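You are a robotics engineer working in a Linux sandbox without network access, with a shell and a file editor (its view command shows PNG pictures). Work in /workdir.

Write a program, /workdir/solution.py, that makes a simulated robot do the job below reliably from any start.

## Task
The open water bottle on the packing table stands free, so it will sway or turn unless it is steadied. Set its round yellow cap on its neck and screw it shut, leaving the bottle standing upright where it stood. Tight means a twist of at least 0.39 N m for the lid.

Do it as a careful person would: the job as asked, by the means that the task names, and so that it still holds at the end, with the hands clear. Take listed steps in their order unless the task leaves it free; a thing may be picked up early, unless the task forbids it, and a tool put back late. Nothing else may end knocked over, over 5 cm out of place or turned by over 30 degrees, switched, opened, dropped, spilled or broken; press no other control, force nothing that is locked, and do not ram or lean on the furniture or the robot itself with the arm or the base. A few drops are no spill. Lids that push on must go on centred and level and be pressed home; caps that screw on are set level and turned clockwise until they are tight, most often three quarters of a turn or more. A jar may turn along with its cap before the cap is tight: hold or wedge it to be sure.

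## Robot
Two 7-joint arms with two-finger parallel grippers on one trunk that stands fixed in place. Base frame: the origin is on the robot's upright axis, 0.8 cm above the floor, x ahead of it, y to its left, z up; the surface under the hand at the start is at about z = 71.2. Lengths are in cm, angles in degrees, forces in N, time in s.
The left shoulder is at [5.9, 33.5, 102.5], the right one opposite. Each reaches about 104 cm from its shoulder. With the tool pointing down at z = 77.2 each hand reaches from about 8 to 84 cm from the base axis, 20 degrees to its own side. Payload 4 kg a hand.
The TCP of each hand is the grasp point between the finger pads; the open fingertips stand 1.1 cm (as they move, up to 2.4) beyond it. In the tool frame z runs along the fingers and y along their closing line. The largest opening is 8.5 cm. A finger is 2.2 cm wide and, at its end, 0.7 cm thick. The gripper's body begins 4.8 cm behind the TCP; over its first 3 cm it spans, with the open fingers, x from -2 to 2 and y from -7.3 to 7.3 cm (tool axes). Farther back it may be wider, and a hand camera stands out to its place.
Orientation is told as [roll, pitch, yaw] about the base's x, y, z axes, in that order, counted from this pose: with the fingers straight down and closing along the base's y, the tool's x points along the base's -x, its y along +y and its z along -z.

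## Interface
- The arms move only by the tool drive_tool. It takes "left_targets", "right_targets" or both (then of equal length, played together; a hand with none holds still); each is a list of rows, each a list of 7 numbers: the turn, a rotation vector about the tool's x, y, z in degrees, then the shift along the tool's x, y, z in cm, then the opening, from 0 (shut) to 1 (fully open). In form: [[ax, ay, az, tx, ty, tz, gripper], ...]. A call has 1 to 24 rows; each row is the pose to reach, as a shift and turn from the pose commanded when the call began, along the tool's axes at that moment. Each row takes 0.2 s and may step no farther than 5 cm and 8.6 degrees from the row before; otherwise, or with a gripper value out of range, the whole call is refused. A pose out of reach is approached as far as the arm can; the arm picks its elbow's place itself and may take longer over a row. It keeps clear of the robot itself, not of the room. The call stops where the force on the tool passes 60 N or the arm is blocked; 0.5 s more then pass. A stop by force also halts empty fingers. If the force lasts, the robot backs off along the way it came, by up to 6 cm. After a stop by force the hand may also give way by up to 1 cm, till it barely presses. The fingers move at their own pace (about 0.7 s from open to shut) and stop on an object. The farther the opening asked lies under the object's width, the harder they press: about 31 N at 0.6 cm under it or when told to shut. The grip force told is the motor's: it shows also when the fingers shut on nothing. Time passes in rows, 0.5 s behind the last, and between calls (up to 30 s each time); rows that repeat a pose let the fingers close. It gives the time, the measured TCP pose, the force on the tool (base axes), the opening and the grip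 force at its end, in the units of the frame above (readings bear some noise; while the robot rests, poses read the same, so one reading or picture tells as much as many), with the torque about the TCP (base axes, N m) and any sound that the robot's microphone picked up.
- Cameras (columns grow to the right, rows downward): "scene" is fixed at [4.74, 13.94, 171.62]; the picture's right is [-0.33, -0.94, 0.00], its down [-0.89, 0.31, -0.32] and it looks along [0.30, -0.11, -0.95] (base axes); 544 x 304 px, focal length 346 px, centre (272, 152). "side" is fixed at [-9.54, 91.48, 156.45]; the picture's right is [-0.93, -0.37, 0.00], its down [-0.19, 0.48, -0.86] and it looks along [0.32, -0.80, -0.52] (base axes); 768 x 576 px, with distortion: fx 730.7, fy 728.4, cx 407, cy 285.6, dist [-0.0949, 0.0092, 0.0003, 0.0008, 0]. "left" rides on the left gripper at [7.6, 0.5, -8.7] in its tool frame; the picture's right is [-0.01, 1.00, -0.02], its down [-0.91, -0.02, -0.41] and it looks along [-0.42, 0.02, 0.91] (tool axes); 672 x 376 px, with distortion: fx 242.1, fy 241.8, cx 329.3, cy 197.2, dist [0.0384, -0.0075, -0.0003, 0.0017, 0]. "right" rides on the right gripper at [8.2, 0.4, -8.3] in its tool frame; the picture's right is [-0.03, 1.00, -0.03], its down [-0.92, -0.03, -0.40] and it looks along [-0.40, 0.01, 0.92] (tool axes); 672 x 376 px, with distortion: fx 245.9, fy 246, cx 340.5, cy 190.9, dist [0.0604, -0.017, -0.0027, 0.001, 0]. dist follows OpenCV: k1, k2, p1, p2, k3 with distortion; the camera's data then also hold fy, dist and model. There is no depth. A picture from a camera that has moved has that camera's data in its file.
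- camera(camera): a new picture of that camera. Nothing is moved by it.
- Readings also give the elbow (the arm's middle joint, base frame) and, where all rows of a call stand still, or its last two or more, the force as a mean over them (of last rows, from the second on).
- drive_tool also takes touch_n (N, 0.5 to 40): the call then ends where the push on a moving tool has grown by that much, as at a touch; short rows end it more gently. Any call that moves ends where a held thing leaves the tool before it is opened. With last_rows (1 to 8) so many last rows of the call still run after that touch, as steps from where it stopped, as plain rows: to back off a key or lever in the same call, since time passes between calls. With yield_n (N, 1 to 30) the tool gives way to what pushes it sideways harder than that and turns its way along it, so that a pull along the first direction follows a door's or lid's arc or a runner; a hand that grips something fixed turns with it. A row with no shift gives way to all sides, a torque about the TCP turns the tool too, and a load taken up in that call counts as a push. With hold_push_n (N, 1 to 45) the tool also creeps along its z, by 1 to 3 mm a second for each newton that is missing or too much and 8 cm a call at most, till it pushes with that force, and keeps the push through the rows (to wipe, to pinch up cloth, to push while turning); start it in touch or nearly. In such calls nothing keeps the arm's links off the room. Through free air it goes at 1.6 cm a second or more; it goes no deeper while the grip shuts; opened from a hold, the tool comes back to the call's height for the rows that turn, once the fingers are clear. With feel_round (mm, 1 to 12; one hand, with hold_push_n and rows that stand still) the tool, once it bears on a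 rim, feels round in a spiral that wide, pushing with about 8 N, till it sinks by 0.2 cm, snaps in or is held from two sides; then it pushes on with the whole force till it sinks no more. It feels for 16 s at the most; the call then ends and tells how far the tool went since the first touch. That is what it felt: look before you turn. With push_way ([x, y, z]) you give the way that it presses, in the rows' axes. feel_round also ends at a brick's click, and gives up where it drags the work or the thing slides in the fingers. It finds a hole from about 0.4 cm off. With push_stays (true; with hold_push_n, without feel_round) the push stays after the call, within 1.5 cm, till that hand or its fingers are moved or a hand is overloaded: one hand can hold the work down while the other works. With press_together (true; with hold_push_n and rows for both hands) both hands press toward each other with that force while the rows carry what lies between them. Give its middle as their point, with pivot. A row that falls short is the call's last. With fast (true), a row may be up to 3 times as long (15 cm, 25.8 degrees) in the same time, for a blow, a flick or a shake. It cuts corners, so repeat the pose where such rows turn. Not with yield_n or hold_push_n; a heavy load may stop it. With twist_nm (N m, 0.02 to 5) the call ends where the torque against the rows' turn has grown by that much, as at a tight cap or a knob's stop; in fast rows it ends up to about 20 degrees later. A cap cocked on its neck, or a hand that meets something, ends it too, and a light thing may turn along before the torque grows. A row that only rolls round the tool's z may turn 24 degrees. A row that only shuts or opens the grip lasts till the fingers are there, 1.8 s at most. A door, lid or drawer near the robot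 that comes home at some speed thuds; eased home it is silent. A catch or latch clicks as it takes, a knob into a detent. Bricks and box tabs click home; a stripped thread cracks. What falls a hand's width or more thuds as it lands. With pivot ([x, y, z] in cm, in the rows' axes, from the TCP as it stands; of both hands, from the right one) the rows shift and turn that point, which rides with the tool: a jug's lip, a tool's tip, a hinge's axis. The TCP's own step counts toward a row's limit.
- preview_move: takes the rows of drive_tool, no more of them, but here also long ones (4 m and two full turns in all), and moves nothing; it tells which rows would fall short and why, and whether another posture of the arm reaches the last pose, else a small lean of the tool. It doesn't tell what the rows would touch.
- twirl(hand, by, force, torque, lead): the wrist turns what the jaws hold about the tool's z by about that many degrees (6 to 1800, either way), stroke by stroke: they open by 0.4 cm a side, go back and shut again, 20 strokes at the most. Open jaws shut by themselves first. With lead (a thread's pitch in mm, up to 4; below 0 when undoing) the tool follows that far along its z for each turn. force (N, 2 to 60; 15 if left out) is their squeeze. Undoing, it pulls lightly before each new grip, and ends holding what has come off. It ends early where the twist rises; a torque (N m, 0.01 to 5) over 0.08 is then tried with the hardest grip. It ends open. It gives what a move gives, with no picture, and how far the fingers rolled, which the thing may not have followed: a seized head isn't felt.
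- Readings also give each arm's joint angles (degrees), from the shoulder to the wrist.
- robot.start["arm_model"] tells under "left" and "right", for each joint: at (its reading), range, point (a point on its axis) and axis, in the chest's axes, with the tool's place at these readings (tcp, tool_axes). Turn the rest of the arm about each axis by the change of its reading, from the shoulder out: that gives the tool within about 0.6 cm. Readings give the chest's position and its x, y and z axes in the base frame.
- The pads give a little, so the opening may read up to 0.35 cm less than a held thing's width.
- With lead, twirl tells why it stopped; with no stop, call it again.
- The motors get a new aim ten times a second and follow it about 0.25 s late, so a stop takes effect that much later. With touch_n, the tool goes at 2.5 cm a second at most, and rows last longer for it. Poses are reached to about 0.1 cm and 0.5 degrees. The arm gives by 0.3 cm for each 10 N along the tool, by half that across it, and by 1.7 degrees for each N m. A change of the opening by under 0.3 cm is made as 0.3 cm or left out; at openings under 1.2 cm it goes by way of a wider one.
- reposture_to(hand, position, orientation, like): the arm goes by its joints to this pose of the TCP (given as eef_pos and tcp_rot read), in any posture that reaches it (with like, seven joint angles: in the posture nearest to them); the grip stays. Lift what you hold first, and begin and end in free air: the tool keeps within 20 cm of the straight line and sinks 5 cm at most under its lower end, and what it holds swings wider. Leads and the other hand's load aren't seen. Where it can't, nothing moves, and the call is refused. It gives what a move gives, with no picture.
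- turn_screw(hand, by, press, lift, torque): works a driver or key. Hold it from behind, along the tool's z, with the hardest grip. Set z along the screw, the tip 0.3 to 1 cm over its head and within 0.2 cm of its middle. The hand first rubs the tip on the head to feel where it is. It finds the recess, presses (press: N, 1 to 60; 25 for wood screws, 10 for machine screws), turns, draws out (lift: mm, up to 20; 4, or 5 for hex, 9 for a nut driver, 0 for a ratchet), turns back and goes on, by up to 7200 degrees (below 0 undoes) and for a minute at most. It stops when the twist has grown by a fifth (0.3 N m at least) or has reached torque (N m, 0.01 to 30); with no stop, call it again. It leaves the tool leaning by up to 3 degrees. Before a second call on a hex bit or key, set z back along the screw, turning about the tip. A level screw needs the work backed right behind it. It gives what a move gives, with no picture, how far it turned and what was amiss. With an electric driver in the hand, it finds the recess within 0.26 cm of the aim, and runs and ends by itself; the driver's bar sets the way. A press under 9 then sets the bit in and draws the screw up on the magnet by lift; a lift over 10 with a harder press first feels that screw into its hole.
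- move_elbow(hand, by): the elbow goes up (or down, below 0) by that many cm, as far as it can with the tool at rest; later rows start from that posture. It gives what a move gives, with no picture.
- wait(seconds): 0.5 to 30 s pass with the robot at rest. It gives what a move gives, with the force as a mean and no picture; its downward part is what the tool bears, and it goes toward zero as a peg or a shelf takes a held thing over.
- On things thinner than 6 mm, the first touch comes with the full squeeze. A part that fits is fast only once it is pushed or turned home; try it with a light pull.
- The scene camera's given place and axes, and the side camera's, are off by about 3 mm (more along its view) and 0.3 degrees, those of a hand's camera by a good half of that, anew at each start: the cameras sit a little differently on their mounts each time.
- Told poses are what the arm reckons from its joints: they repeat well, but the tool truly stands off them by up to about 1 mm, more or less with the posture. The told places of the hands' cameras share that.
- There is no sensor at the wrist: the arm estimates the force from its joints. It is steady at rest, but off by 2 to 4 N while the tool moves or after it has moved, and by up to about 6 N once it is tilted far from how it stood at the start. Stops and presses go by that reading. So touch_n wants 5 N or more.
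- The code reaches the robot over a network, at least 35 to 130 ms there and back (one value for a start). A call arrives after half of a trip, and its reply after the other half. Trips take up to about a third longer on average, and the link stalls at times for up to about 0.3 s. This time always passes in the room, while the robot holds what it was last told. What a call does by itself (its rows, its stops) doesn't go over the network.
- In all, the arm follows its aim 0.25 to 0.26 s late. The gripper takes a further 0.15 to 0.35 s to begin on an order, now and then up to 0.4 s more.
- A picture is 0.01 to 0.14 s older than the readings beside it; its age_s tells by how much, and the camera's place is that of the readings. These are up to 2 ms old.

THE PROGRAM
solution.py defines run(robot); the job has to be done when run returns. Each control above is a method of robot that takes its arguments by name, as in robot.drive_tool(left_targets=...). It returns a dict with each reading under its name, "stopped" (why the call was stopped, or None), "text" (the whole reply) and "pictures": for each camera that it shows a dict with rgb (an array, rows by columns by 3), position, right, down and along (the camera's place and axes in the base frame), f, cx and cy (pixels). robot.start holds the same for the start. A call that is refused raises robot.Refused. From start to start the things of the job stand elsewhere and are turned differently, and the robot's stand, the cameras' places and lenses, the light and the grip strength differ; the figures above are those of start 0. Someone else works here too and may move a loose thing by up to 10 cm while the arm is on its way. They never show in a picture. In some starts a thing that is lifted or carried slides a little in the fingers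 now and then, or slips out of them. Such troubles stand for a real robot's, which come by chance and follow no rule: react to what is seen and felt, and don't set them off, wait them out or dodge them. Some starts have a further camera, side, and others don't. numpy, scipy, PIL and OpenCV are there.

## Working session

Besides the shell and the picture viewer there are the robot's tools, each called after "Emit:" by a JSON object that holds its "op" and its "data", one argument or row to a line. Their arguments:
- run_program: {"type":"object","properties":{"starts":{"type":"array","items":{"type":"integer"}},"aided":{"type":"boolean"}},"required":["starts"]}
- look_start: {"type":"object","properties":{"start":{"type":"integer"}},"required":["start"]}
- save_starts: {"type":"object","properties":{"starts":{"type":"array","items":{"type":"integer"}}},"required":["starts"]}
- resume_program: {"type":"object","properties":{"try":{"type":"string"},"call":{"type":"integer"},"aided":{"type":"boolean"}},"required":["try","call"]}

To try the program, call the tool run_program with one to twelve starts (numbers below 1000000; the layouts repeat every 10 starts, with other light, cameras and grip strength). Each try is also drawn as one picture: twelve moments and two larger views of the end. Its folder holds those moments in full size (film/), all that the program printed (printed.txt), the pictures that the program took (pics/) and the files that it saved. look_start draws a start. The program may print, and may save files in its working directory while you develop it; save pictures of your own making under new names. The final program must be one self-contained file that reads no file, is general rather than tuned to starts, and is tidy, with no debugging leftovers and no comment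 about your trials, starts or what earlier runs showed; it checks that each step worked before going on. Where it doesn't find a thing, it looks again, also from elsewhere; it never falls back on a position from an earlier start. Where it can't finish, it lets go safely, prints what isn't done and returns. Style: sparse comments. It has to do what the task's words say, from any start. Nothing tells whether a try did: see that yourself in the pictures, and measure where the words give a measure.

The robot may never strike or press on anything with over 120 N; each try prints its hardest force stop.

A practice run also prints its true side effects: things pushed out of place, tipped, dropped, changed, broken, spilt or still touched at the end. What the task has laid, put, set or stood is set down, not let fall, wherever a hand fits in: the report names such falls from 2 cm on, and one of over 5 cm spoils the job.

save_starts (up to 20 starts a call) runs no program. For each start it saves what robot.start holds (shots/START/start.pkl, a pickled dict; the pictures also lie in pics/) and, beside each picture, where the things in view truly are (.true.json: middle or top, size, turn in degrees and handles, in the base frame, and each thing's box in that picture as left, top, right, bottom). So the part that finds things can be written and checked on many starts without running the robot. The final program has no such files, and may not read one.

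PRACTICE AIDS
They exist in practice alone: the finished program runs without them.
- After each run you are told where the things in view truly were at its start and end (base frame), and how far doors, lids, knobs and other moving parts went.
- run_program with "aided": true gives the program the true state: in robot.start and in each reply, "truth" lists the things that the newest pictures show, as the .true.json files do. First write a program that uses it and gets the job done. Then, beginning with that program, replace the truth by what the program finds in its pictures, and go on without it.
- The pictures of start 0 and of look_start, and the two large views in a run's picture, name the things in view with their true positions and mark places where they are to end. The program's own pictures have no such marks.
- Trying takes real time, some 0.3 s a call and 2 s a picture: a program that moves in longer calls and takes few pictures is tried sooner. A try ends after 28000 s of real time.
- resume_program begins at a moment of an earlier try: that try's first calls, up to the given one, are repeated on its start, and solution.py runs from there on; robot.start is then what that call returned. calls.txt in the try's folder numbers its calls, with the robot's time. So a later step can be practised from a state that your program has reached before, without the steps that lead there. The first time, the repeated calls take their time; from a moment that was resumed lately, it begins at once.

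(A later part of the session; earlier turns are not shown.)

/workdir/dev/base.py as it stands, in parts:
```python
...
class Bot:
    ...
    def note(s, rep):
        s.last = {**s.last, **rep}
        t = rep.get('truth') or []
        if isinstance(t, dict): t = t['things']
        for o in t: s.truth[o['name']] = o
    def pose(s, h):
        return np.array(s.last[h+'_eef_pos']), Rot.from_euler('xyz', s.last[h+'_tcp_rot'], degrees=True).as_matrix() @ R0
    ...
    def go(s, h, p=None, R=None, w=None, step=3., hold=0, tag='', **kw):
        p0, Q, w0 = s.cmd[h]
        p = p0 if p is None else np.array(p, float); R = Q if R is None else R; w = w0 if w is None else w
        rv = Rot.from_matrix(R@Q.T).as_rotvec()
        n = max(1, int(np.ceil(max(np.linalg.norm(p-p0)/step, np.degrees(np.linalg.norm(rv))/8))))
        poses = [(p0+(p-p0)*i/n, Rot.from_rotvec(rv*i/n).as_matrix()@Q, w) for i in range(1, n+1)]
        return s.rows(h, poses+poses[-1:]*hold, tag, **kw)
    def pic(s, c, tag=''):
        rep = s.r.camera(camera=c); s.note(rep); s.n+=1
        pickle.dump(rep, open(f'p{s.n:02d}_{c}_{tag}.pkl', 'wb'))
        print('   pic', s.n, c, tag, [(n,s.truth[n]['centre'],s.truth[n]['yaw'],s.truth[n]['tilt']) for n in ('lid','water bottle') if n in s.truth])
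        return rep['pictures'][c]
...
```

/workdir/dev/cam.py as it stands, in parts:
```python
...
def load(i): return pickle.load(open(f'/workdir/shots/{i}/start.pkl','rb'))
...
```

```bash
cd /workdir; ls runs/003_start3; cat runs/003_start3/printed.txt | sed -e 's/ err=.* F=/ F=/' -e 's/ stop=None//' -e 's/water bottle/B/' | grep -v '^left_\|^right_\|^chest' | cut -c1-230 | head -90
```

```text
calls.txt
film
film.png
p01_right_far.pkl
p02_left_high.pkl
p03_left_mid.pkl
p04_left_pre.pkl
p05_left_pre2.pkl
p06_left_in.pkl
p07_left_grip.pkl
p08_right_near.pkl
p09_right_near2.pkl
p10_right_grip.pkl
p11_right_lift.pkl
p12_left_x.pkl
p13_right_over.pkl
p14_left_over.pkl
p15_right_over2.pkl
p16_left_over2.pkl
p17_right_on.pkl
p18_left_on.pkl
p19_scene_on.pkl
p20_left_turned.pkl
p21_right_open.pkl
p22_left_turned.pkl
p23_right_open.pkl
p24_left_turned.pkl
p25_right_open.pkl
p26_left_end.pkl
p27_right_end.pkl
p28_left_end.pkl
pics
printed.txt
solution.py
 t=2.8 right p=[52.0, -15.99, 108.0] rot=[-0.3, 0.0, -80.1] F=[-0.7, -0.1, 0.1] T=[0.16, -0.07, -0.17] o=8.51 g=0.1 q=[10, 26, -18, 68, 8, 88, 74]
 t=5.6 right p=[59.98, -15.96, 94.97] rot=[0.0, 0.0, -165.1] F=[0.0, -1.2, -0.9] T=[0.3, 0.03, -0.26] o=8.51 g=0.0 q=[18, 39, 2, 68, -2, 73, -1]
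dict_keys(['stopped', 'text', 'time', 'left_eef_pos', 'left_tcp_rot', 'left_ft_force', 'left_torque', 'left_opening', 'left_finger_force', 'left_joint angles', 'left_elbow', 'right_eef_pos', 'right_tcp_rot', 'right_ft_force', 'rig
right joints allow a turn about the tool's z of: [200.0, -210.0]
   pic 1 right far [('lid', [66.2, -15.8, 71.7], 114.0, 0), ('B', [53.8, 15.4, 81.7], -174.0, 0)]
 t=9.7 left p=[44.8, 26.18, 105.07] rot=[0.3, 19.9, 130.2] F=[1.2, 0.6, -2.1] T=[-0.2, 0.01, 0.03] o=8.51 g=0.1 q=[-40, 6, -41, 105, -14, 59, 56]
   pic 2 left high [('lid', [66.2, -15.8, 71.7], 114.0, 0), ('B', [53.8, 15.4, 81.7], -174.0, 0)]
 t=12.8 left p=[44.77, 26.13, 95.15] rot=[-0.9, 80.2, 129.2] F=[3.3, 4.1, 2.2] T=[0.36, 0.29, -0.46] o=8.51 g=0.1 q=[-87, 95, -85, 142, -60, -12, 157]
   pic 3 left mid [('lid', [66.2, -15.8, 71.7], 114.0, 0), ('B', [53.8, 15.4, 81.7], -174.0, 0)]
 t=14.5 left p=[46.01, 24.55, 83.02] rot=[156.3, 90.0, -73.9] F=[6.4, 4.6, 1.2] T=[0.37, 0.01, -0.82] o=8.51 g=0.0 q=[-91, 116, -60, 130, -19, 5, 147]
   pic 4 left pre [('lid', [66.2, -15.8, 71.7], 114.0, 0), ('B', [53.8, 15.4, 81.7], -174.0, 0)]
 t=15.7 left p=[49.94, 20.0, 83.04] rot=[3.0, 90.0, 132.8] F=[3.3, 2.9, 0.7] T=[0.09, 0.0, -0.32] o=8.51 g=0.0 q=[-81, 122, -67, 128, -18, -5, 146]
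   pic 5 left pre2 [('lid', [66.2, -15.8, 71.7], 114.0, 0), ('B', [53.8, 15.4, 81.7], -174.0, 0)]
 t=17.9 left p=[53.8, 15.35, 83.14] rot=[16.4, 90.0, 146.2] F=[4.2, 3.1, -0.9] T=[-0.07, -0.16, -0.47] o=8.51 g=0.0 q=[-69, 126, -73, 125, -6, -12, 135]
   pic 6 left in [('lid', [66.2, -15.8, 71.7], 114.0, 0), ('B', [53.8, 15.4, 81.7], -174.0, 0)]
grip t=19.1 left p=[53.8, 15.38, 83.15] rot=[-8.3, 90.0, 121.6] F=[5.3, 4.0, -0.1] T=[-0.02, -0.17, -0.47] o=6.29 g=1.6 q=[-69, 126, -73, 125, -6, -12, 135]
   pic 7 left grip [('lid', [66.2, -15.8, 71.7], 114.0, 0), ('B', [53.8, 15.4, 81.7], -175.0, 0)]
 t=21.1 right p=[66.22, -15.86, 81.06] rot=[-0.1, 0.1, -165.1] F=[0.7, -1.0, 0.6] T=[0.17, 0.05, -0.15] o=5.51 g=0.0 q=[17, 55, 2, 62, -2, 63, 0]
   pic 8 right near [('lid', [66.2, -15.8, 71.7], 114.0, 0), ('B', [53.8, 15.4, 81.8], -175.0, 0)]
 t=22.1 right p=[66.2, -15.83, 75.58] rot=[-0.1, 0.1, -165.1] F=[1.3, -0.7, 2.0] T=[0.17, 0.16, -0.3] o=5.51 g=0.1 q=[17, 60, 2, 64, -2, 57, 0]
   pic 9 right near2 [('lid', [66.2, -15.8, 71.7], 114.0, 0), ('B', [53.8, 15.4, 81.8], -175.0, 0)]
touch t=26.1 right p=[66.2, -15.81, 73.08] rot=[0.0, 0.0, -165.1] F=[-0.1, -0.8, 0.5] T=[0.09, -0.08, -0.12] o=5.51 g=0.2 q=[17, 62, 2, 64, -2, 54, 0] stop=stopped in row 17 (right hand): the force on the tool changed by as much a
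   TEXT ["right joints allow a turn about the tool's z of: [200.0, -200.0]", "stopped in row 17 (right hand): the force on the tool changed by as much as was asked; the commanded pose now lies on the row's line, as far along as th
up t=26.8 right p=[66.2, -15.81, 73.6] rot=[-0.1, 0.1, -165.1] F=[0.6, -0.4, -0.6] T=[0.08, 0.03, -0.16] o=5.51 g=0.2 q=[17, 61, 2, 64, -2, 55, 0]
grip t=28.7 right p=[66.2, -15.8, 73.61] rot=[-0.1, 0.1, -165.1] F=[0.7, -0.4, -0.4] T=[0.08, 0.02, -0.15] o=3.11 g=40.8 q=[17, 61, 2, 64, -2, 55, 0]
   pic 10 right grip [('lid', [66.2, -15.8, 71.7], 114.0, 0), ('B', [53.8, 15.4, 81.7], -175.0, 0)]
lift t=31.3 right p=[66.17, -15.81, 99.14] rot=[-0.1, 0.1, -165.1] F=[0.5, -1.1, 0.0] T=[0.24, -0.01, -0.32] o=3.11 g=40.4 q=[16, 48, 2, 44, -2, 89, 0]
   pic 11 right lift [('lid', [66.2, -15.8, 97.3], 114.0, 0), ('B', [53.8, 15.4, 81.7], -175.0, 0)]
   pic 12 left x [('lid', [66.2, -15.8, 97.3], 114.0, 0), ('B', [53.8, 15.4, 81.7], -175.0, 0)]
over t=34.5 right p=[53.74, 15.37, 99.16] rot=[0.0, 0.2, -165.1] F=[0.0, -1.1, -0.5] T=[0.34, -0.08, -0.25] o=3.11 g=41.1 q=[46, 64, 2, 9, -2, 107, -30]
   pic 13 right over [('lid', [53.8, 15.4, 97.2], 114.0, 0), ('B', [53.8, 15.4, 81.7], -175.0, 0)]
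   pic 14 left over [('lid', [53.8, 15.4, 97.2], 114.0, 0), ('B', [53.8, 15.4, 81.7], -175.0, 0)]
over t=35.6 right p=[53.77, 15.37, 95.36] rot=[-0.2, 0.1, -165.1] F=[1.3, -0.5, -0.1] T=[0.28, 0.08, -0.19] o=3.11 g=40.8 q=[46, 60, 2, 24, -2, 95, -30]
   pic 15 right over2 [('lid', [53.8, 15.4, 93.5], 114.0, 0), ('B', [53.8, 15.4, 81.7], -175.0, 0)]
   pic 16 left over2 [('lid', [53.8, 15.4, 93.5], 114.0, 0), ('B', [53.8, 15.4, 81.7], -175.0, 0)]
touch t=38.7 right p=[53.75, 15.39, 94.27] rot=[-0.2, 0.1, -165.1] F=[-0.2, -0.9, 0.1] T=[0.19, -0.03, -0.14] o=3.11 g=41.3 q=[46, 60, 2, 27, -2, 93, -30] stop=stopped in row 12 (right hand): the force on the tool changed by as mu
   TEXT ["right joints allow a turn about the tool's z of: [150.0, -210.0]", "stopped in row 12 (right hand): the force on the tool changed by as much as was asked; the commanded pose now lies on the row's line, as far along as th
   pic 17 right on [('lid', [53.8, 15.4, 92.4], 114.0, 0), ('B', [53.8, 15.4, 81.7], -175.0, 0)]
   pic 18 left on [('lid', [53.8, 15.4, 92.4], 114.0, 0), ('B', [53.8, 15.4, 81.7], -175.0, 0)]
   pic 19 scene on [('lid', [53.8, 15.4, 92.4], 114.0, 0), ('B', [53.8, 15.4, 81.7], -175.0, 0)]
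turn t=40.1 right p=[53.75, 15.39, 94.25] rot=[-0.2, 0.0, 175.1] F=[-1.3, -0.8, 0.6] T=[0.11, -0.29, 0.03] o=3.11 g=40.5 q=[46, 60, 5, 27, -4, 93, -49]
turn t=41.2 right p=[53.75, 15.41, 94.23] rot=[-0.2, 0.1, 154.9] F=[0.0, 0.1, 0.1] T=[0.22, -0.18, -0.29] o=3.11 g=41.3 q=[47, 60, 7, 27, -6, 93, -69]
turn t=42.5 right p=[53.73, 15.43, 94.23] rot=[-0.2, 0.1, 135.0] F=[0.5, 0.4, 0.8] T=[-0.06, 0.03, -0.14] o=3.11 g=40.8 q=[47, 60, 10, 27, -8, 93, -88]
turn t=43.6 right p=[53.74, 15.44, 94.21] rot=[-0.2, 0.1, 114.9] F=[0.8, -0.3, -0.3] T=[-0.08, 0.14, -0.14] o=3.11 g=40.6 q=[48, 60, 12, 27, -11, 94, -108]
turn t=44.8 right p=[53.74, 15.44, 94.19] rot=[-0.1, 0.0, 95.0] F=[0.6, -0.6, 0.1] T=[0.1, -0.17, -0.17] o=3.11 g=41.0 q=[48, 60, 15, 27, -13, 94, -127]
   pic 20 left turned [('lid', [53.8, 15.4, 92.3], 15.0, 0), ('B', [53.8, 15.4, 81.7], -175.0, 0)]
open t=46.0 right p=[53.77, 15.43, 94.27] rot=[-0.1, 0.0, 95.0] F=[0.0, -0.4, -0.1] T=[0.1, -0.23, -0.27] o=4.51 g=0.1 q=[48, 60, 15, 26, -13, 94, -127]
   pic 21 right open [('lid', [53.8, 15.4, 92.3], 15.0, 0), ('B', [53.8, 15.4, 81.7], -175.0, 0)]
 t=49.3 right p=[53.82, 15.41, 94.26] rot=[0.1, 0.0, -164.8] F=[0.3, 0.2, -0.2] T=[0.07, 0.0, -0.15] o=4.51 g=0.0 q=[46, 61, 2, 26, -2, 94, -30]
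shut t=50.4 right p=[53.82, 15.41, 94.24] rot=[0.0, 0.0, -164.9] F=[0.2, 0.9, 0.1] T=[0.05, -0.03, -0.17] o=3.11 g=40.9 q=[46, 61, 2, 25, -2, 94, -30]
turn t=51.6 right p=[53.82, 15.39, 94.21] rot=[0.0, 0.0, 175.1] F=[0.4, -0.5, 1.1] T=[0.15, -0.05, -0.24] o=3.11 g=40.7 q=[46, 61, 4, 26, -4, 94, -49]
turn t=52.8 right p=[53.82, 15.38, 94.19] rot=[0.0, 0.0, 155.0] F=[-0.2, 0.0, 0.5] T=[0.09, -0.08, -0.14] o=3.11 g=40.2 q=[47, 60, 7, 26, -6, 94, -69]
turn t=53.9 right p=[53.83, 15.36, 94.17] rot=[0.0, 0.0, 135.2] F=[-1.0, -0.8, -0.9] T=[0.27, -0.29, -0.11] o=3.11 g=41.6 q=[47, 60, 9, 26, -8, 94, -88]
turn t=55.1 right p=[53.82, 15.35, 94.15] rot=[0.0, 0.0, 115.0] F=[0.2, 0.4, 1.0] T=[0.11, -0.07, -0.12] o=3.11 g=40.7 q=[48, 60, 12, 26, -10, 94, -107]
turn t=56.2 right p=[53.81, 15.35, 94.13] rot=[0.0, -0.1, 95.1] F=[0.2, -1.1, 0.2] T=[0.3, 0.04, -0.16] o=3.11 g=40.7 q=[48, 60, 14, 27, -12, 94, -127]
   pic 22 left turned [('lid', [53.8, 15.4, 92.2], -85.0, 0), ('B', [53.8, 15.4, 81.7], -175.0, 0)]
open t=57.5 right p=[53.81, 15.35, 94.13] rot=[0.1, -0.1, 95.2] F=[0.4, -1.1, 0.2] T=[0.33, 0.06, -0.19] o=4.51 g=0.1 q=[48, 60, 14, 26, -12, 94, -127]
   pic 23 right open [('lid', [53.8, 15.4, 92.2], -85.0, 0), ('B', [53.8, 15.4, 81.7], -175.0, 0)]
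 t=60.7 right p=[53.78, 15.34, 94.13] rot=[0.3, -0.1, -165.0] F=[-0.3, -1.6, -0.5] T=[0.46, -0.13, -0.18] o=4.51 g=0.0 q=[46, 61, 2, 25, -1, 94, -30]
shut t=62.0 right p=[53.73, 15.37, 94.12] rot=[0.3, -0.2, -165.0] F=[-0.3, -0.9, 0.0] T=[0.4, -0.15, -0.18] o=3.11 g=41.0 q=[46, 61, 2, 25, -1, 94, -30]
turn t=63.2 right p=[53.73, 15.39, 94.1] rot=[0.2, -0.2, 175.2] F=[1.7, 0.2, -0.8] T=[0.19, 0.19, -0.13] o=3.11 g=40.4 q=[46, 61, 4, 25, -4, 94, -49]
turn t=64.3 right p=[53.75, 15.39, 94.08] rot=[0.2, -0.2, 154.8] F=[-0.4, 0.2, 1.3] T=[0.23, 0.18, -0.16] o=3.11 g=40.2 q=[46, 61, 6, 25, -6, 94, -69]
turn t=65.5 right p=[53.74, 15.35, 94.08] rot=[0.3, 0.2, 135.1] F=[0.5, -0.5, 0.6] T=[0.14, 0.06, 0.02] o=3.11 g=40.7 q=[47, 61, 9, 26, -8, 94, -88]
turn t=67.2 right p=[53.76, 15.37, 94.08] rot=[0.2, 0.3, 115.1] F=[1.7, -0.8, 1.2] T=[0.11, 0.0, -0.15] o=3.11 g=40.9 q=[48, 61, 12, 25, -10, 94, -108]
turn t=68.3 right p=[53.75, 15.38, 94.07] rot=[0.1, 0.3, 95.3] F=[0.3, -1.8, 2.8] T=[0.27, -0.31, 0.08] o=3.11 g=40.5 q=[48, 61, 14, 26, -12, 94, -127]
   pic 24 left turned [('lid', [53.8, 15.3, 92.1], 175.0, 0), ('B', [53.8, 15.2, 81.8], 139.0, 0)]
open t=69.6 right p=[53.76, 15.38, 93.97] rot=[0.1, 0.3, 95.3] F=[0.3, -1.4, 0.8] T=[0.21, -0.26, -0.06] o=4.51 g=0.0 q=[48, 61, 14, 26, -12, 94, -127]
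   pic 25 right open [('lid', [53.8, 15.3, 92.1], 175.0, 0), ('B', [53.8, 15.2, 81.8], 139.0, 0)]
 t=72.9 right p=[53.78, 15.38, 94.03] rot=[0.3, 0.1, -164.9] F=[1.2, -0.7, 0.2] T=[0.14, -0.06, -0.16] o=4.51 g=0.1 q=[46, 61, 1, 26, -1, 94, -30]
shut t=74.5 right p=[53.82, 15.35, 94.06] rot=[0.3, 0.1, -164.9] F=[1.2, -1.4, 0.7] T=[0.14, -0.1, -0.18] o=3.11 g=40.7 q=[46, 60, 1, 26, -1, 93, -30]
time: 125.4
fingers rolled: 400.0
strokes: 5
   pic 26 left end [('lid', [52.7, 16.7, 92.1], 125.0, 0), ('B', [52.7, 16.7, 81.7], 106.0, 0)]
 t=126.9 right p=[53.03, 16.88, 97.96] rot=[0.5, 0.3, -165.0] F=[0.5, 0.0, 1.4] T=[-0.02, 0.03, -0.3] o=5.03 g=0.0 q=[47, 68, 4, 2, -4, 110, -32]
   pic 27 right end [('lid', [52.7, 16.7, 92.1], 125.0, 0), ('B', [52.7, 16.7, 81.7], 106.0, 0)]
 t=128.2 left p=[53.75, 15.43, 83.15] rot=[-34.4, 90.0, 95.3] F=[3.2, 4.4, -0.1] T=[0.08, -0.17, -0.39] o=8.47 g=0.0 q=[-69, 126, -73, 125, -5, -12, 135]
 t=129.7 left p=[46.05, 24.55, 83.15] rot=[-43.9, 90.0, 85.9] F=[5.1, 4.1, 0.4] T=[0.19, -0.14, -0.7] o=8.47 g=0.0 q=[-91, 116, -61, 130, -5, 4, 134]
   pic 28 left end [('lid', [52.7, 16.8, 92.1], 125.0, 0), ('B', [52.7, 16.8, 81.7], 106.0, 0)]
```

View /workdir/runs/003_start3/film.png

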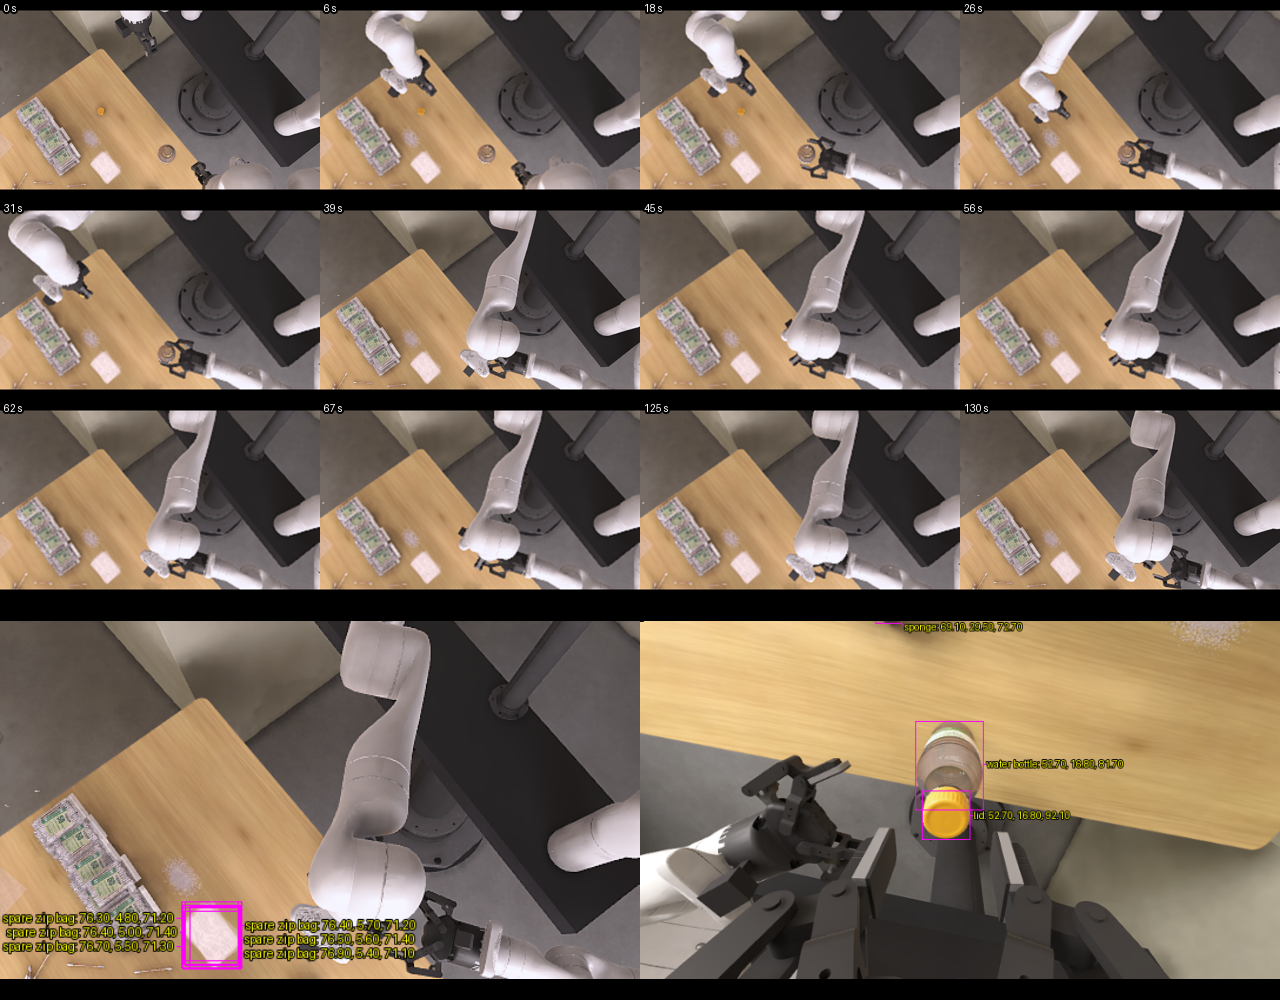

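```bash
cd /workdir; cat > dev/sheet.py <<'E'
import sys, glob, pickle, cv2, numpy as np
d, out, cols = sys.argv[1], sys.argv[2], int(sys.argv[3])
ims=[]
for n in sys.argv[4:]:
    f=glob.glob(f'{d}/p{int(n):02d}_*.pkl')[0]
    r=pickle.load(open(f,'rb')); p=list(r['pictures'].values())[0]
    im=cv2.resize(p['rgb'][:,:,::-1],(672,376)).copy(); cv2.putText(im,f.split('/')[-1][:-4],(5,15),0,0.5,(0,0,255),1); ims.append(im)
while len(ims)%cols: ims.append(np.zeros_like(ims[0]))
cv2.imwrite(out,np.vstack([np.hstack(ims[i:i+cols]) for i in range(0,len(ims),cols)]))
E
python3 dev/sheet.py runs/003_start3 dev/s.png 3 2 3 4 7 8 10 13 15 16 18 21 24; grep -m2 TEXT runs/003_start3/printed.txt; grep dict_keys runs/003_start3/printed.txt | cut -c200-700; head -5 runs/003_start3/calls.txt
```

```text
   TEXT ["right joints allow a turn about the tool's z of: [200.0, -200.0]", "stopped in row 17 (right hand): the force on the tool changed by as much as was asked; the commanded pose now lies on the row's line, as far along as the tool got"]
   TEXT ["right joints allow a turn about the tool's z of: [150.0, -210.0]", "stopped in row 12 (right hand): the force on the tool changed by as much as was asked; the commanded pose now lies on the row's line, as far along as the tool got"]
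cp_rot', 'right_ft_force', 'right_torque', 'right_opening', 'right_finger_force', 'right_joint angles', 'right_elbow', "right joints allow a turn about the tool's z of", 'chest position', 'chest axes', 'truth', 'pictures']) dict_keys([]) time: 5.6
1 2.8 s drive_tool
2 5.6 s drive_tool
3 5.7 s camera
4 9.7 s drive_tool
5 9.7 s camera
```

View /workdir/dev/s.png

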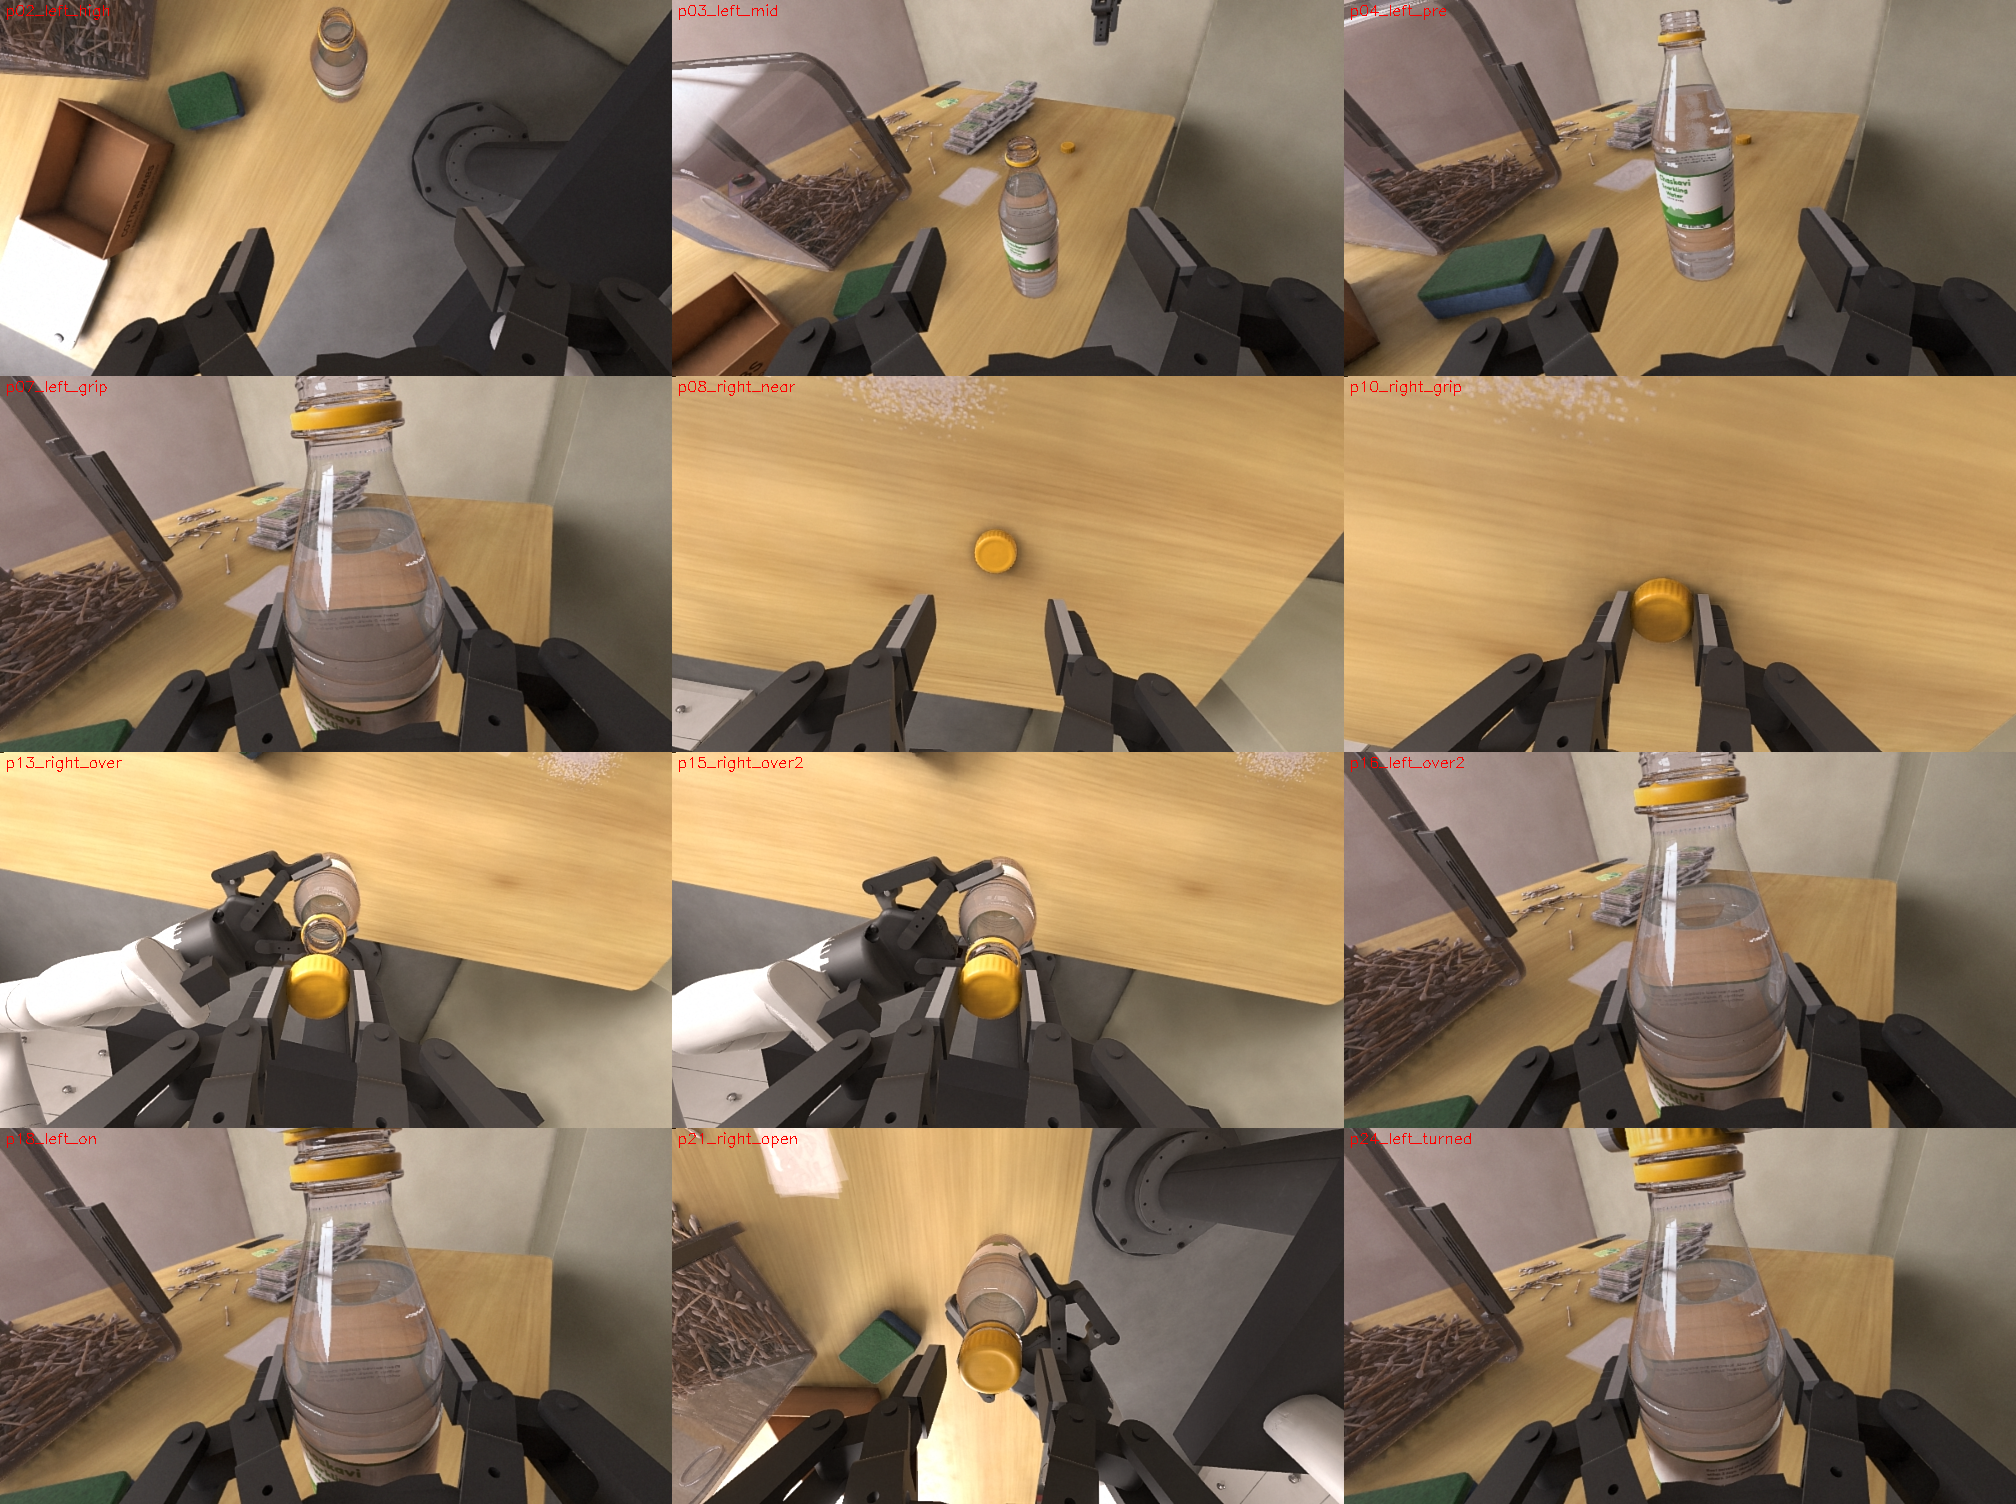

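```bash
cd /workdir; grep -n ' 62.0 s\| 17.9 s\| 35.6 s' runs/003_start3/calls.txt; cat > dev/e2.py <<'E'
def run(robot):
    b = Bot(robot)
    b.cmd['right'][2]=0
    for w in (5.95,5.6,5.25):
        b.go('left', w=w, tag=f'w{w}')
        if b.last['left_finger_force']>24: break
    for i in range(22):
        p,R,w=b.cmd['right']
        rep=b.go('right', p-Z*.004, Rot.from_euler('z',-(20 if i<1 else 4),degrees=True).as_matrix()@R, tag='turn')
        rep=robot.wait(seconds=.5); b.note(rep)
        print('      ', rep['left_torque'], rep['right_torque'], rep['left_mean force'], rep['right_mean force'], rep['left_finger_force'], [x for x in rep['text'].split('\n') if not x.startswith(('left_','right_','chest','time'))])
        if i in (8,12,16,21): b.pic('left','turned')
    b.go('right', w=4.5, tag='open')
    b.go('left', w=8.5)
E
cat dev/base.py dev/e2.py > solution.py
```

```text
12:12 17.9 s drive_tool
13:13 17.9 s camera
30:30 35.6 s drive_tool
56:56 62.0 s drive_tool
```

Emit:
{"op": "resume_program", "data": {
  "try": "003_start3",
  "call": 56,
  "aided": true
}}

```text
start 3: the program ran to its end; ended at 110 s after 53 calls; force stops 0; side effects: none; picture: runs/004_start3/film.png
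truly, at the start (base frame, cm): water bottle middle [53.8, 15.4, 81.7], turned -174.0 degrees; storage box rear latch middle [79.3, 16.3, 85.1], turned to 92.0 degrees (shut 0.0, open 120.0); sponge middle [69.1, 29.5, 72.7]; cotton swab middle [84.1, 27.5, 76.1], turned 121.0 degrees
truly, at the end (base frame, cm): water bottle middle [53.7, 15.5, 81.7], turned 155.0 degrees; lid middle [53.7, 15.5, 92.1], turned 174.0 degrees; sponge middle [69.1, 29.5, 72.7]; storage box rear latch middle [79.3, 16.3, 85.1], turned to 92.0 degrees (shut 0.0, open 120.0); spare zip bag middle [76.5, 5.6, 71.4]; spare zip bag middle [76.4, 5.7, 71.2]; spare zip bag middle [76.3, 4.8, 71.2]; spare zip bag middle [76.4, 5.0, 71.4]; spare zip bag middle [76.7, 5.5, 71.3]; spare zip bag middle [76.9, 5.4, 71.1]; cotton swab middle [81.5, 28.1, 73.1], turned 111.0 degrees; cotton swab middle [82.3, 27.5, 73.9], turned 113.0 degrees; cotton swab middle [82.7, 27.6, 72.9], turned 93.0 degrees; cotton swab middle [84.1, 27.5, 76.1], turned 121.0 degrees; cotton swab middle [84.5, 26.3, 75.2], turned -69.0 degrees; cotton swab middle [84.7, 25.7, 74.3], turned 123.0 degrees
truly, parts that move: storage box rear latch turns from 0 (shut) to 120 (open) degrees: 92 at the start, 92 to 92 on the way, 92 at the end
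.2, -1.19] [0.17, -0.23, 0.37] [4.71, 3.85, -1.53] [-0.41, -0.88, -1.24] 13.5 []
turn t=97.6 right p=[53.8, 15.44, 94.1] rot=[0.2, -0.2, 112.3] err=[0.07 0.06 0.05] [ 0.  -0.1  1.3] F=[0.2, -1.1, -0.7] T=[0.22, -0.02, 0.46] o=3.11 g=40.9 q=[48, 61, 12, 26, -10, 94, -110] stop=None
       [0.03, -0.09, -1.16] [0.27, -0.05, 0.41] [4.98, 3.38, -0.68] [0.04, -1.21, -0.79] 14.3 []
   pic 3 left turned [('lid', [53.8, 15.4, 92.1], -166.0, 0), ('water bottle', [53.8, 15.3, 81.8], 171.0, 0)]
turn t=99.5 right p=[53.8, 15.43, 94.05] rot=[0.2, -0.2, 108.2] err=[0.07 0.05 0.  ] [ 0.  -0.1  1.2] F=[-0.2, -0.6, -1.5] T=[0.04, -0.02, 0.44] o=3.11 g=40.6 q=[48, 61, 12, 26, -11, 94, -114] stop=None
       [-0.04, -0.1, -1.14] [0.02, -0.02, 0.41] [5.06, 3.58, -0.86] [-0.33, -0.73, -1.3] 14.0 []
turn t=101.3 right p=[53.78, 15.4, 94.04] rot=[0.2, -0.3, 104.0] err=[ 0.05  0.02 -0.  ] [ 0.1 -0.1  1. ] F=[-0.4, -0.4, -0.3] T=[0.26, -0.18, 0.38] o=3.11 g=40.7 q=[48, 60, 13, 27, -11, 94, -118] stop=None
       [0.13, 0.0, -1.07] [0.23, -0.19, 0.32] [4.99, 3.13, -0.43] [-0.08, 0.09, -0.9] 15.7 []
turn t=103.1 right p=[53.8, 15.41, 94.04] rot=[0.2, -0.4, 100.2] err=[0.07 0.03 0.  ] [ 0.2 -0.1  1.2] F=[-0.2, 0.2, -0.6] T=[0.12, -0.21, 0.31] o=3.11 g=41.0 q=[48, 60, 13, 27, -12, 94, -122] stop=None
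       [0.1, 0.0, -1.02] [0.11, -0.22, 0.32] [5.0, 3.44, 0.06] [-0.24, 0.01, -0.43] 17.0 []
turn t=104.9 right p=[53.76, 15.41, 94.05] rot=[0.2, -0.5, 96.0] err=[0.03 0.03 0.01] [ 0.3 -0.1  1. ] F=[-0.5, -0.2, -1.0] T=[0.35, -0.3, 0.35] o=3.11 g=41.1 q=[48, 60, 14, 27, -12, 93, -126] stop=None
       [0.12, -0.09, -0.92] [0.37, -0.32, 0.31] [4.06, 2.77, -0.28] [-0.44, -0.05, -0.95] 17.1 []
turn t=106.8 right p=[53.8, 15.44, 94.06] rot=[0.4, -0.6, 91.9] err=[0.07 0.06 0.03] [0.4 0.1 0.9] F=[-1.2, 0.2, -1.7] T=[0.38, -0.18, 0.26] o=3.11 g=40.8 q=[48, 60, 14, 27, -13, 93, -130] stop=None
       [0.05, -0.14, -0.77] [0.37, -0.17, 0.21] [5.56, 2.31, -0.08] [-1.53, -0.01, -1.45] 16.9 []
   pic 4 left turned [('lid', [53.8, 15.4, 92.1], 173.0, 1), ('water bottle', [53.7, 15.4, 81.8], 155.0, 1)]
open t=109.0 right p=[53.79, 15.39, 94.23] rot=[-0.1, -0.3, 90.9] err=[0.06 0.01 0.2 ] [ 0.1 -0.4 -0.1] F=[0.7, -0.9, -0.6] T=[0.37, -0.05, -0.07] o=4.51 g=0.1 q=[48, 60, 14, 27, -13, 93, -131] stop=None
 t=110.2 left p=[53.82, 15.34, 83.09] rot=[72.9, 90.0, -157.3] err=[ 0.01 -0.01 -0.05] [-0.  0. -0.] F=[3.9, 2.0, -0.2] T=[-0.03, -0.18, -0.24] o=8.51 g=0.0 q=[-69, 126, -73, 125, -6, -12, 135] stop=None
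```

```bash
cd /workdir; cat runs/004_start3/printed.txt | sed -e 's/ p=.* rot=/ rot=/' -e 's/ F=.* o=/ o=/' -e 's/ q=.*//' -e 's/water bottle/B/' | cut -c1-150 | head -42
```

```text
w5.95 t=63.2 left rot=[13.7, 90.0, 143.5] err=[-0.01  0.01  0.  ] [-0. -0. -0.] o=5.99 g=5.9
w5.6 t=64.2 left rot=[11.8, 90.0, 141.6] err=[-0.02  0.01  0.  ] [-0. -0. -0.] o=5.81 g=11.5
w5.25 t=65.3 left rot=[13.9, 90.0, 143.7] err=[-0.04  0.04  0.  ] [-0. -0. -0.] o=5.55 g=18.5
turn t=66.5 right rot=[0.3, -0.2, 174.8] err=[ 0.04 -0.03 -0.02] [-0.   0.  -0.2] o=3.11 g=40.7
       [-0.12, -0.14, -0.53] [0.23, 0.14, -0.13] [4.18, 3.38, -0.58] [1.17, -1.06, 0.77] 18.3 []
turn t=68.3 right rot=[0.3, -0.2, 171.2] err=[ 0.04 -0.02 -0.02] [-0.   0.   0.2] o=3.11 g=41.5
       [-0.08, -0.17, -0.5] [0.2, -0.08, -0.03] [4.27, 3.37, -0.62] [0.26, -0.89, 0.82] 18.8 []
turn t=70.1 right rot=[0.3, -0.2, 167.2] err=[ 0.04 -0.02 -0.02] [-0.   0.   0.2] o=3.11 g=40.5
       [-0.05, -0.19, -0.51] [0.08, 0.0, 0.09] [4.36, 3.34, -0.68] [0.08, 0.79, 0.59] 18.3 []
turn t=71.9 right rot=[0.3, -0.2, 163.1] err=[ 0.04 -0.02 -0.02] [-0.   0.   0.1] o=3.11 g=40.6
       [-0.01, -0.17, -0.51] [0.31, 0.16, 0.02] [4.3, 3.35, -0.65] [0.38, -0.48, 0.12] 18.5 []
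turn t=73.7 right rot=[0.2, -0.2, 159.2] err=[ 0.05 -0.01 -0.02] [ 0.1 -0.   0.2] o=3.11 g=40.7
       [0.06, -0.19, -0.54] [0.37, 0.15, 0.02] [4.35, 3.37, -0.64] [0.86, -1.32, 0.61] 18.1 []
turn t=75.7 right rot=[0.3, -0.2, 154.9] err=[ 0.05 -0.01 -0.03] [ 0.   0.  -0.1] o=3.11 g=40.6
       [-0.04, -0.19, -0.54] [0.46, 0.1, -0.2] [4.36, 3.34, -0.68] [1.53, -0.89, -0.56] 18.1 []
turn t=77.5 right rot=[0.3, -0.2, 150.9] err=[ 0.05 -0.01 -0.02] [-0.   0.  -0.1] o=3.11 g=41.1
       [-0.03, -0.14, -0.54] [0.39, 0.11, -0.2] [4.42, 3.32, -0.7] [1.23, -0.56, -0.01] 18.3 []
turn t=79.3 right rot=[0.3, -0.2, 147.2] err=[ 0.08  0.01 -0.01] [-0.   0.   0.2] o=3.11 g=40.8
       [-0.11, -0.18, -0.62] [0.3, 0.26, -0.04] [4.52, 3.39, -0.66] [1.85, -1.14, -0.06] 18.4 []
turn t=81.8 right rot=[0.3, -0.2, 143.3] err=[ 0.08  0.02 -0.01] [0.  0.  0.3] o=3.11 g=41.1
       [-0.06, -0.17, -0.66] [0.18, 0.07, 0.1] [4.58, 3.38, -0.7] [1.62, -0.75, -0.68] 18.6 []
   pic 1 left turned [('lid', [53.9, 15.3, 92.1], -137.0, 0), ('B', [53.9, 15.3, 81.7], -176.0, 0)]
turn t=83.8 right rot=[0.3, -0.2, 139.7] err=[0.09 0.01 0.  ] [0.  0.  0.7] o=3.11 g=41.3
       [-0.11, -0.15, -0.82] [0.33, -0.03, 0.17] [4.78, 3.14, -0.73] [1.82, -1.25, -0.72] 18.6 []
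turn t=85.6 right rot=[0.3, -0.2, 135.9] err=[0.1  0.02 0.01] [0.  0.  0.9] o=3.11 g=41.0
       [-0.09, -0.1, -0.84] [0.27, -0.08, 0.19] [4.79, 3.26, -0.4] [1.53, -0.88, -2.79] 18.4 []
turn t=88.4 right rot=[0.2, -0.2, 131.7] err=[ 0.05  0.06 -0.  ] [ 0.1 -0.1  0.7] o=3.11 g=41.0
       [-0.08, -0.13, -0.77] [0.25, 0.13, 0.1] [4.97, 3.69, -1.45] [0.71, -0.13, 0.04] 15.9 []
turn t=90.2 right rot=[0.3, -0.2, 127.6] err=[0.05 0.05 0.02] [-0.   0.   0.6] o=3.11 g=40.4
       [-0.04, 0.0, -0.77] [0.18, 0.0, 0.04] [5.53, 3.24, -0.74] [-0.31, -0.94, -1.29] 14.2 []
   pic 2 left turned [('lid', [53.8, 15.3, 92.1], -151.0, 0), ('B', [53.8, 15.3, 81.8], 177.0, 0)]
turn t=92.1 right rot=[0.3, -0.2, 124.0] err=[0.09 0.05 0.04] [-0. -0.  1.] o=3.11 g=41.6
       [-0.19, -0.07, -0.98] [0.19, -0.1, 0.19] [5.32, 3.84, -1.26] [-0.27, -1.33, -0.92] 12.9 []
turn t=94.0 right rot=[0.2, -0.2, 120.3] err=[0.04 0.01 0.02] [ 0.  -0.1  1.3] o=3.11 g=40.2
       [-0.21, -0.2, -1.15] [0.29, -0.19, 0.35] [4.47, 3.24, -1.78] [0.91, -0.46, -0.5] 13.0 []
turn t=95.8 right rot=[0.2, -0.2, 116.2] err=[0.08 0.06 0.04] [ 0.  -0.1  1.2] o=3.11 g=40.7
       [-0.25, -0.2, -1.19] [0.17, -0.23, 0.37] [4.71, 3.85, -1.53] [-0.41, -0.88, -1.24] 13.5 []
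turn t=97.6 right rot=[0.2, -0.2, 112.3] err=[0.07 0.06 0.05] [ 0.  -0.1  1.3] o=3.11 g=40.9
       [0.03, -0.09, -1.16] [0.27, -0.05, 0.41] [4.98, 3.38, -0.68] [0.04, -1.21, -0.79] 14.3 []
   pic 3 left turned [('lid', [53.8, 15.4, 92.1], -166.0, 0), ('B', [53.8, 15.3, 81.8], 171.0, 0)]
turn t=99.5 right rot=[0.2, -0.2, 108.2] err=[0.07 0.05 0.  ] [ 0.  -0.1  1.2] o=3.11 g=40.6
       [-0.04, -0.1, -1.14] [0.02, -0.02, 0.41] [5.06, 3.58, -0.86] [-0.33, -0.73, -1.3] 14.0 []
```

```bash
cd /workdir; cat > dev/e2.py <<'E'
def run(robot):
    b = Bot(robot)
    b.show=lambda *a: None
    b.cmd['right'][2]=0
    for w in (5.0,4.5,4.0,0):
        b.go('left', w=w); print(w, b.last['left_opening'], b.last['left_finger_force'])
    tot=0
    for i in range(18):
        p,R,w=b.cmd['right']
        a=(32 if i<1 else 4); tot+=a
        rep=b.go('right', p-Z*.001*a, Rot.from_euler('z',-a,degrees=True).as_matrix()@R, tag='turn')
        e=Rot.from_matrix(b.pose('right')[1]@b.cmd['right'][1].T).as_rotvec(degrees=True)[2]
        print(tot, round(e,2), rep['left_torque'], rep['right_torque'][2], rep['left_ft_force'], rep['right_ft_force'][2], rep['left_finger_force'], rep['left_opening'],[x for x in rep['text'].split('\n') if not x.startswith(('left','right','chest','time'))])
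        if i in (6,10,17): b.pic('left','turned')
    b.go('right', w=4.5, tag='open')
    print(b.last['left_torque'], b.last['right_torque'])
    b.go('left', w=8.5)
    print(b.last['left_torque'], b.last['right_torque'])
E
cat dev/base.py dev/e2.py > solution.py
```

```text
(no output)
```

Emit:
{"op": "resume_program", "data": {
  "try": "003_start3",
  "call": 56,
  "aided": true
}}

```text
start 3: the program ran to its end; ended at 86 s after 27 calls; force stops 0; side effects: water bottle broken; picture: runs/005_start3/film.png
truly, at the start (base frame, cm): water bottle middle [53.8, 15.4, 81.7], turned -174.0 degrees; storage box rear latch middle [79.3, 16.3, 85.1], turned to 92.0 degrees (shut 0.0, open 120.0); sponge middle [69.1, 29.5, 72.7]; cotton swab middle [84.1, 27.5, 76.1], turned 121.0 degrees
truly, at the end (base frame, cm): water bottle middle [53.9, 15.3, 81.7], turned 176.0 degrees; lid middle [53.9, 15.3, 92.1], turned -165.0 degrees; sponge middle [69.1, 29.5, 72.7]; storage box rear latch middle [79.3, 16.3, 85.1], turned to 92.0 degrees (shut 0.0, open 120.0); spare zip bag middle [76.5, 5.6, 71.4]; spare zip bag middle [76.4, 5.7, 71.2]; spare zip bag middle [76.3, 4.8, 71.2]; spare zip bag middle [76.4, 5.0, 71.4]; spare zip bag middle [76.7, 5.5, 71.3]; spare zip bag middle [76.9, 5.4, 71.1]; cotton swab middle [81.5, 28.1, 73.1], turned 111.0 degrees; cotton swab middle [82.3, 27.5, 73.9], turned 113.0 degrees; cotton swab middle [82.7, 27.6, 72.9], turned 93.0 degrees; cotton swab middle [84.1, 27.5, 76.1], turned 121.0 degrees; cotton swab middle [84.5, 26.3, 75.2], turned -69.0 degrees; cotton swab middle [84.7, 25.7, 74.3], turned 123.0 degrees
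truly, parts that move: storage box rear latch turns from 0 (shut) to 120 (open) degrees: 92 at the start, 92 to 92 on the way, 92 at the end
5.0 5.33 17.0
4.5 4.88 27.4
4.0 4.44 32.0
0 4.29 32.9
32 0.1 [-0.07, -0.25, -0.68] -0.13 [2.2, 5.4, -0.8] -0.7 32.8 4.29 []
36 0.1 [-0.04, -0.27, -0.65] 0.05 [2.4, 5.8, -0.9] -0.1 32.6 4.29 []
40 -0.1 [-0.07, -0.3, -0.67] 0.08 [2.4, 5.5, -1.0] 0.3 33.1 4.29 []
44 0.2 [-0.04, -0.35, -0.62] 0.03 [2.9, 5.2, -1.0] 0.3 32.4 4.29 []
48 0.3 [-0.04, -0.31, -0.77] -0.04 [3.1, 5.6, -1.0] -0.4 32.5 4.29 []
52 0.3 [-0.2, -0.3, -0.87] 0.05 [3.2, 6.1, -1.1] -0.9 32.9 4.29 []
56 0.8 [-0.17, -0.33, -0.95] 0.31 [3.4, 6.2, -1.4] 0.4 32.9 4.29 []
   pic 1 left turned [('lid', [53.9, 15.3, 92.1], -140.0, 0), ('water bottle', [53.9, 15.3, 81.8], -177.0, 0)]
60 0.9 [-0.12, -0.38, -1.13] 0.34 [3.3, 6.7, -1.5] 0.6 32.8 4.25 []
64 0.6 [-0.03, -0.24, -0.99] 0.11 [4.5, 5.4, -1.8] -0.5 37.2 4.14 []
68 1.0 [-0.01, -0.23, -1.08] 0.37 [4.5, 4.3, -2.1] 0.8 37.1 4.14 []
72 1.3 [-0.03, -0.21, -1.11] 0.39 [4.5, 3.6, -2.3] 0.7 36.6 4.14 []
   pic 2 left turned [('lid', [53.8, 15.4, 92.1], -156.0, 1), ('water bottle', [53.8, 15.3, 81.8], 177.0, 1)]
76 1.1 [-0.11, -0.13, -1.24] 0.63 [5.1, 3.2, -2.0] 0.8 36.7 4.14 []
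80 1.3 [-0.17, -0.18, -1.25] 0.6 [4.8, 3.7, -2.2] 0.4 36.7 4.14 []
84 1.8 [-0.21, -0.26, -1.49] 0.83 [3.9, 3.2, -2.6] 0.8 36.4 4.14 []
88 1.8 [-0.13, -0.32, -1.57] 1.04 [3.5, 3.2, -2.4] 0.0 37.0 4.14 []
92 1.9 [-0.14, -0.36, -1.52] 0.85 [3.9, 2.6, -2.8] 0.1 36.6 4.14 []
96 1.7 [-0.18, -0.41, -1.43] 0.71 [3.9, 2.5, -2.7] -0.1 36.7 4.14 []
100 1.6 [-0.07, -0.35, -1.37] 0.63 [3.7, 2.8, -2.1] 0.4 36.7 4.14 []
   pic 3 left turned [('lid', [53.8, 15.3, 92.1], -167.0, 0), ('water bottle', [53.8, 15.3, 81.8], 175.0, 0)]
[-0.03, -0.28, -0.45] [0.19, -0.03, -0.2]
[-0.03, -0.22, -0.23] [0.18, -0.05, -0.2]
```

```bash
cd /workdir; head -8 runs/005_start3/printed.txt
```

```text
5.0 5.33 17.0
4.5 4.88 27.4
4.0 4.44 32.0
0 4.29 32.9
32 0.1 [-0.07, -0.25, -0.68] -0.13 [2.2, 5.4, -0.8] -0.7 32.8 4.29 []
36 0.1 [-0.04, -0.27, -0.65] 0.05 [2.4, 5.8, -0.9] -0.1 32.6 4.29 []
40 -0.1 [-0.07, -0.3, -0.67] 0.08 [2.4, 5.5, -1.0] 0.3 33.1 4.29 []
44 0.2 [-0.04, -0.35, -0.62] 0.03 [2.9, 5.2, -1.0] 0.3 32.4 4.29 []
```

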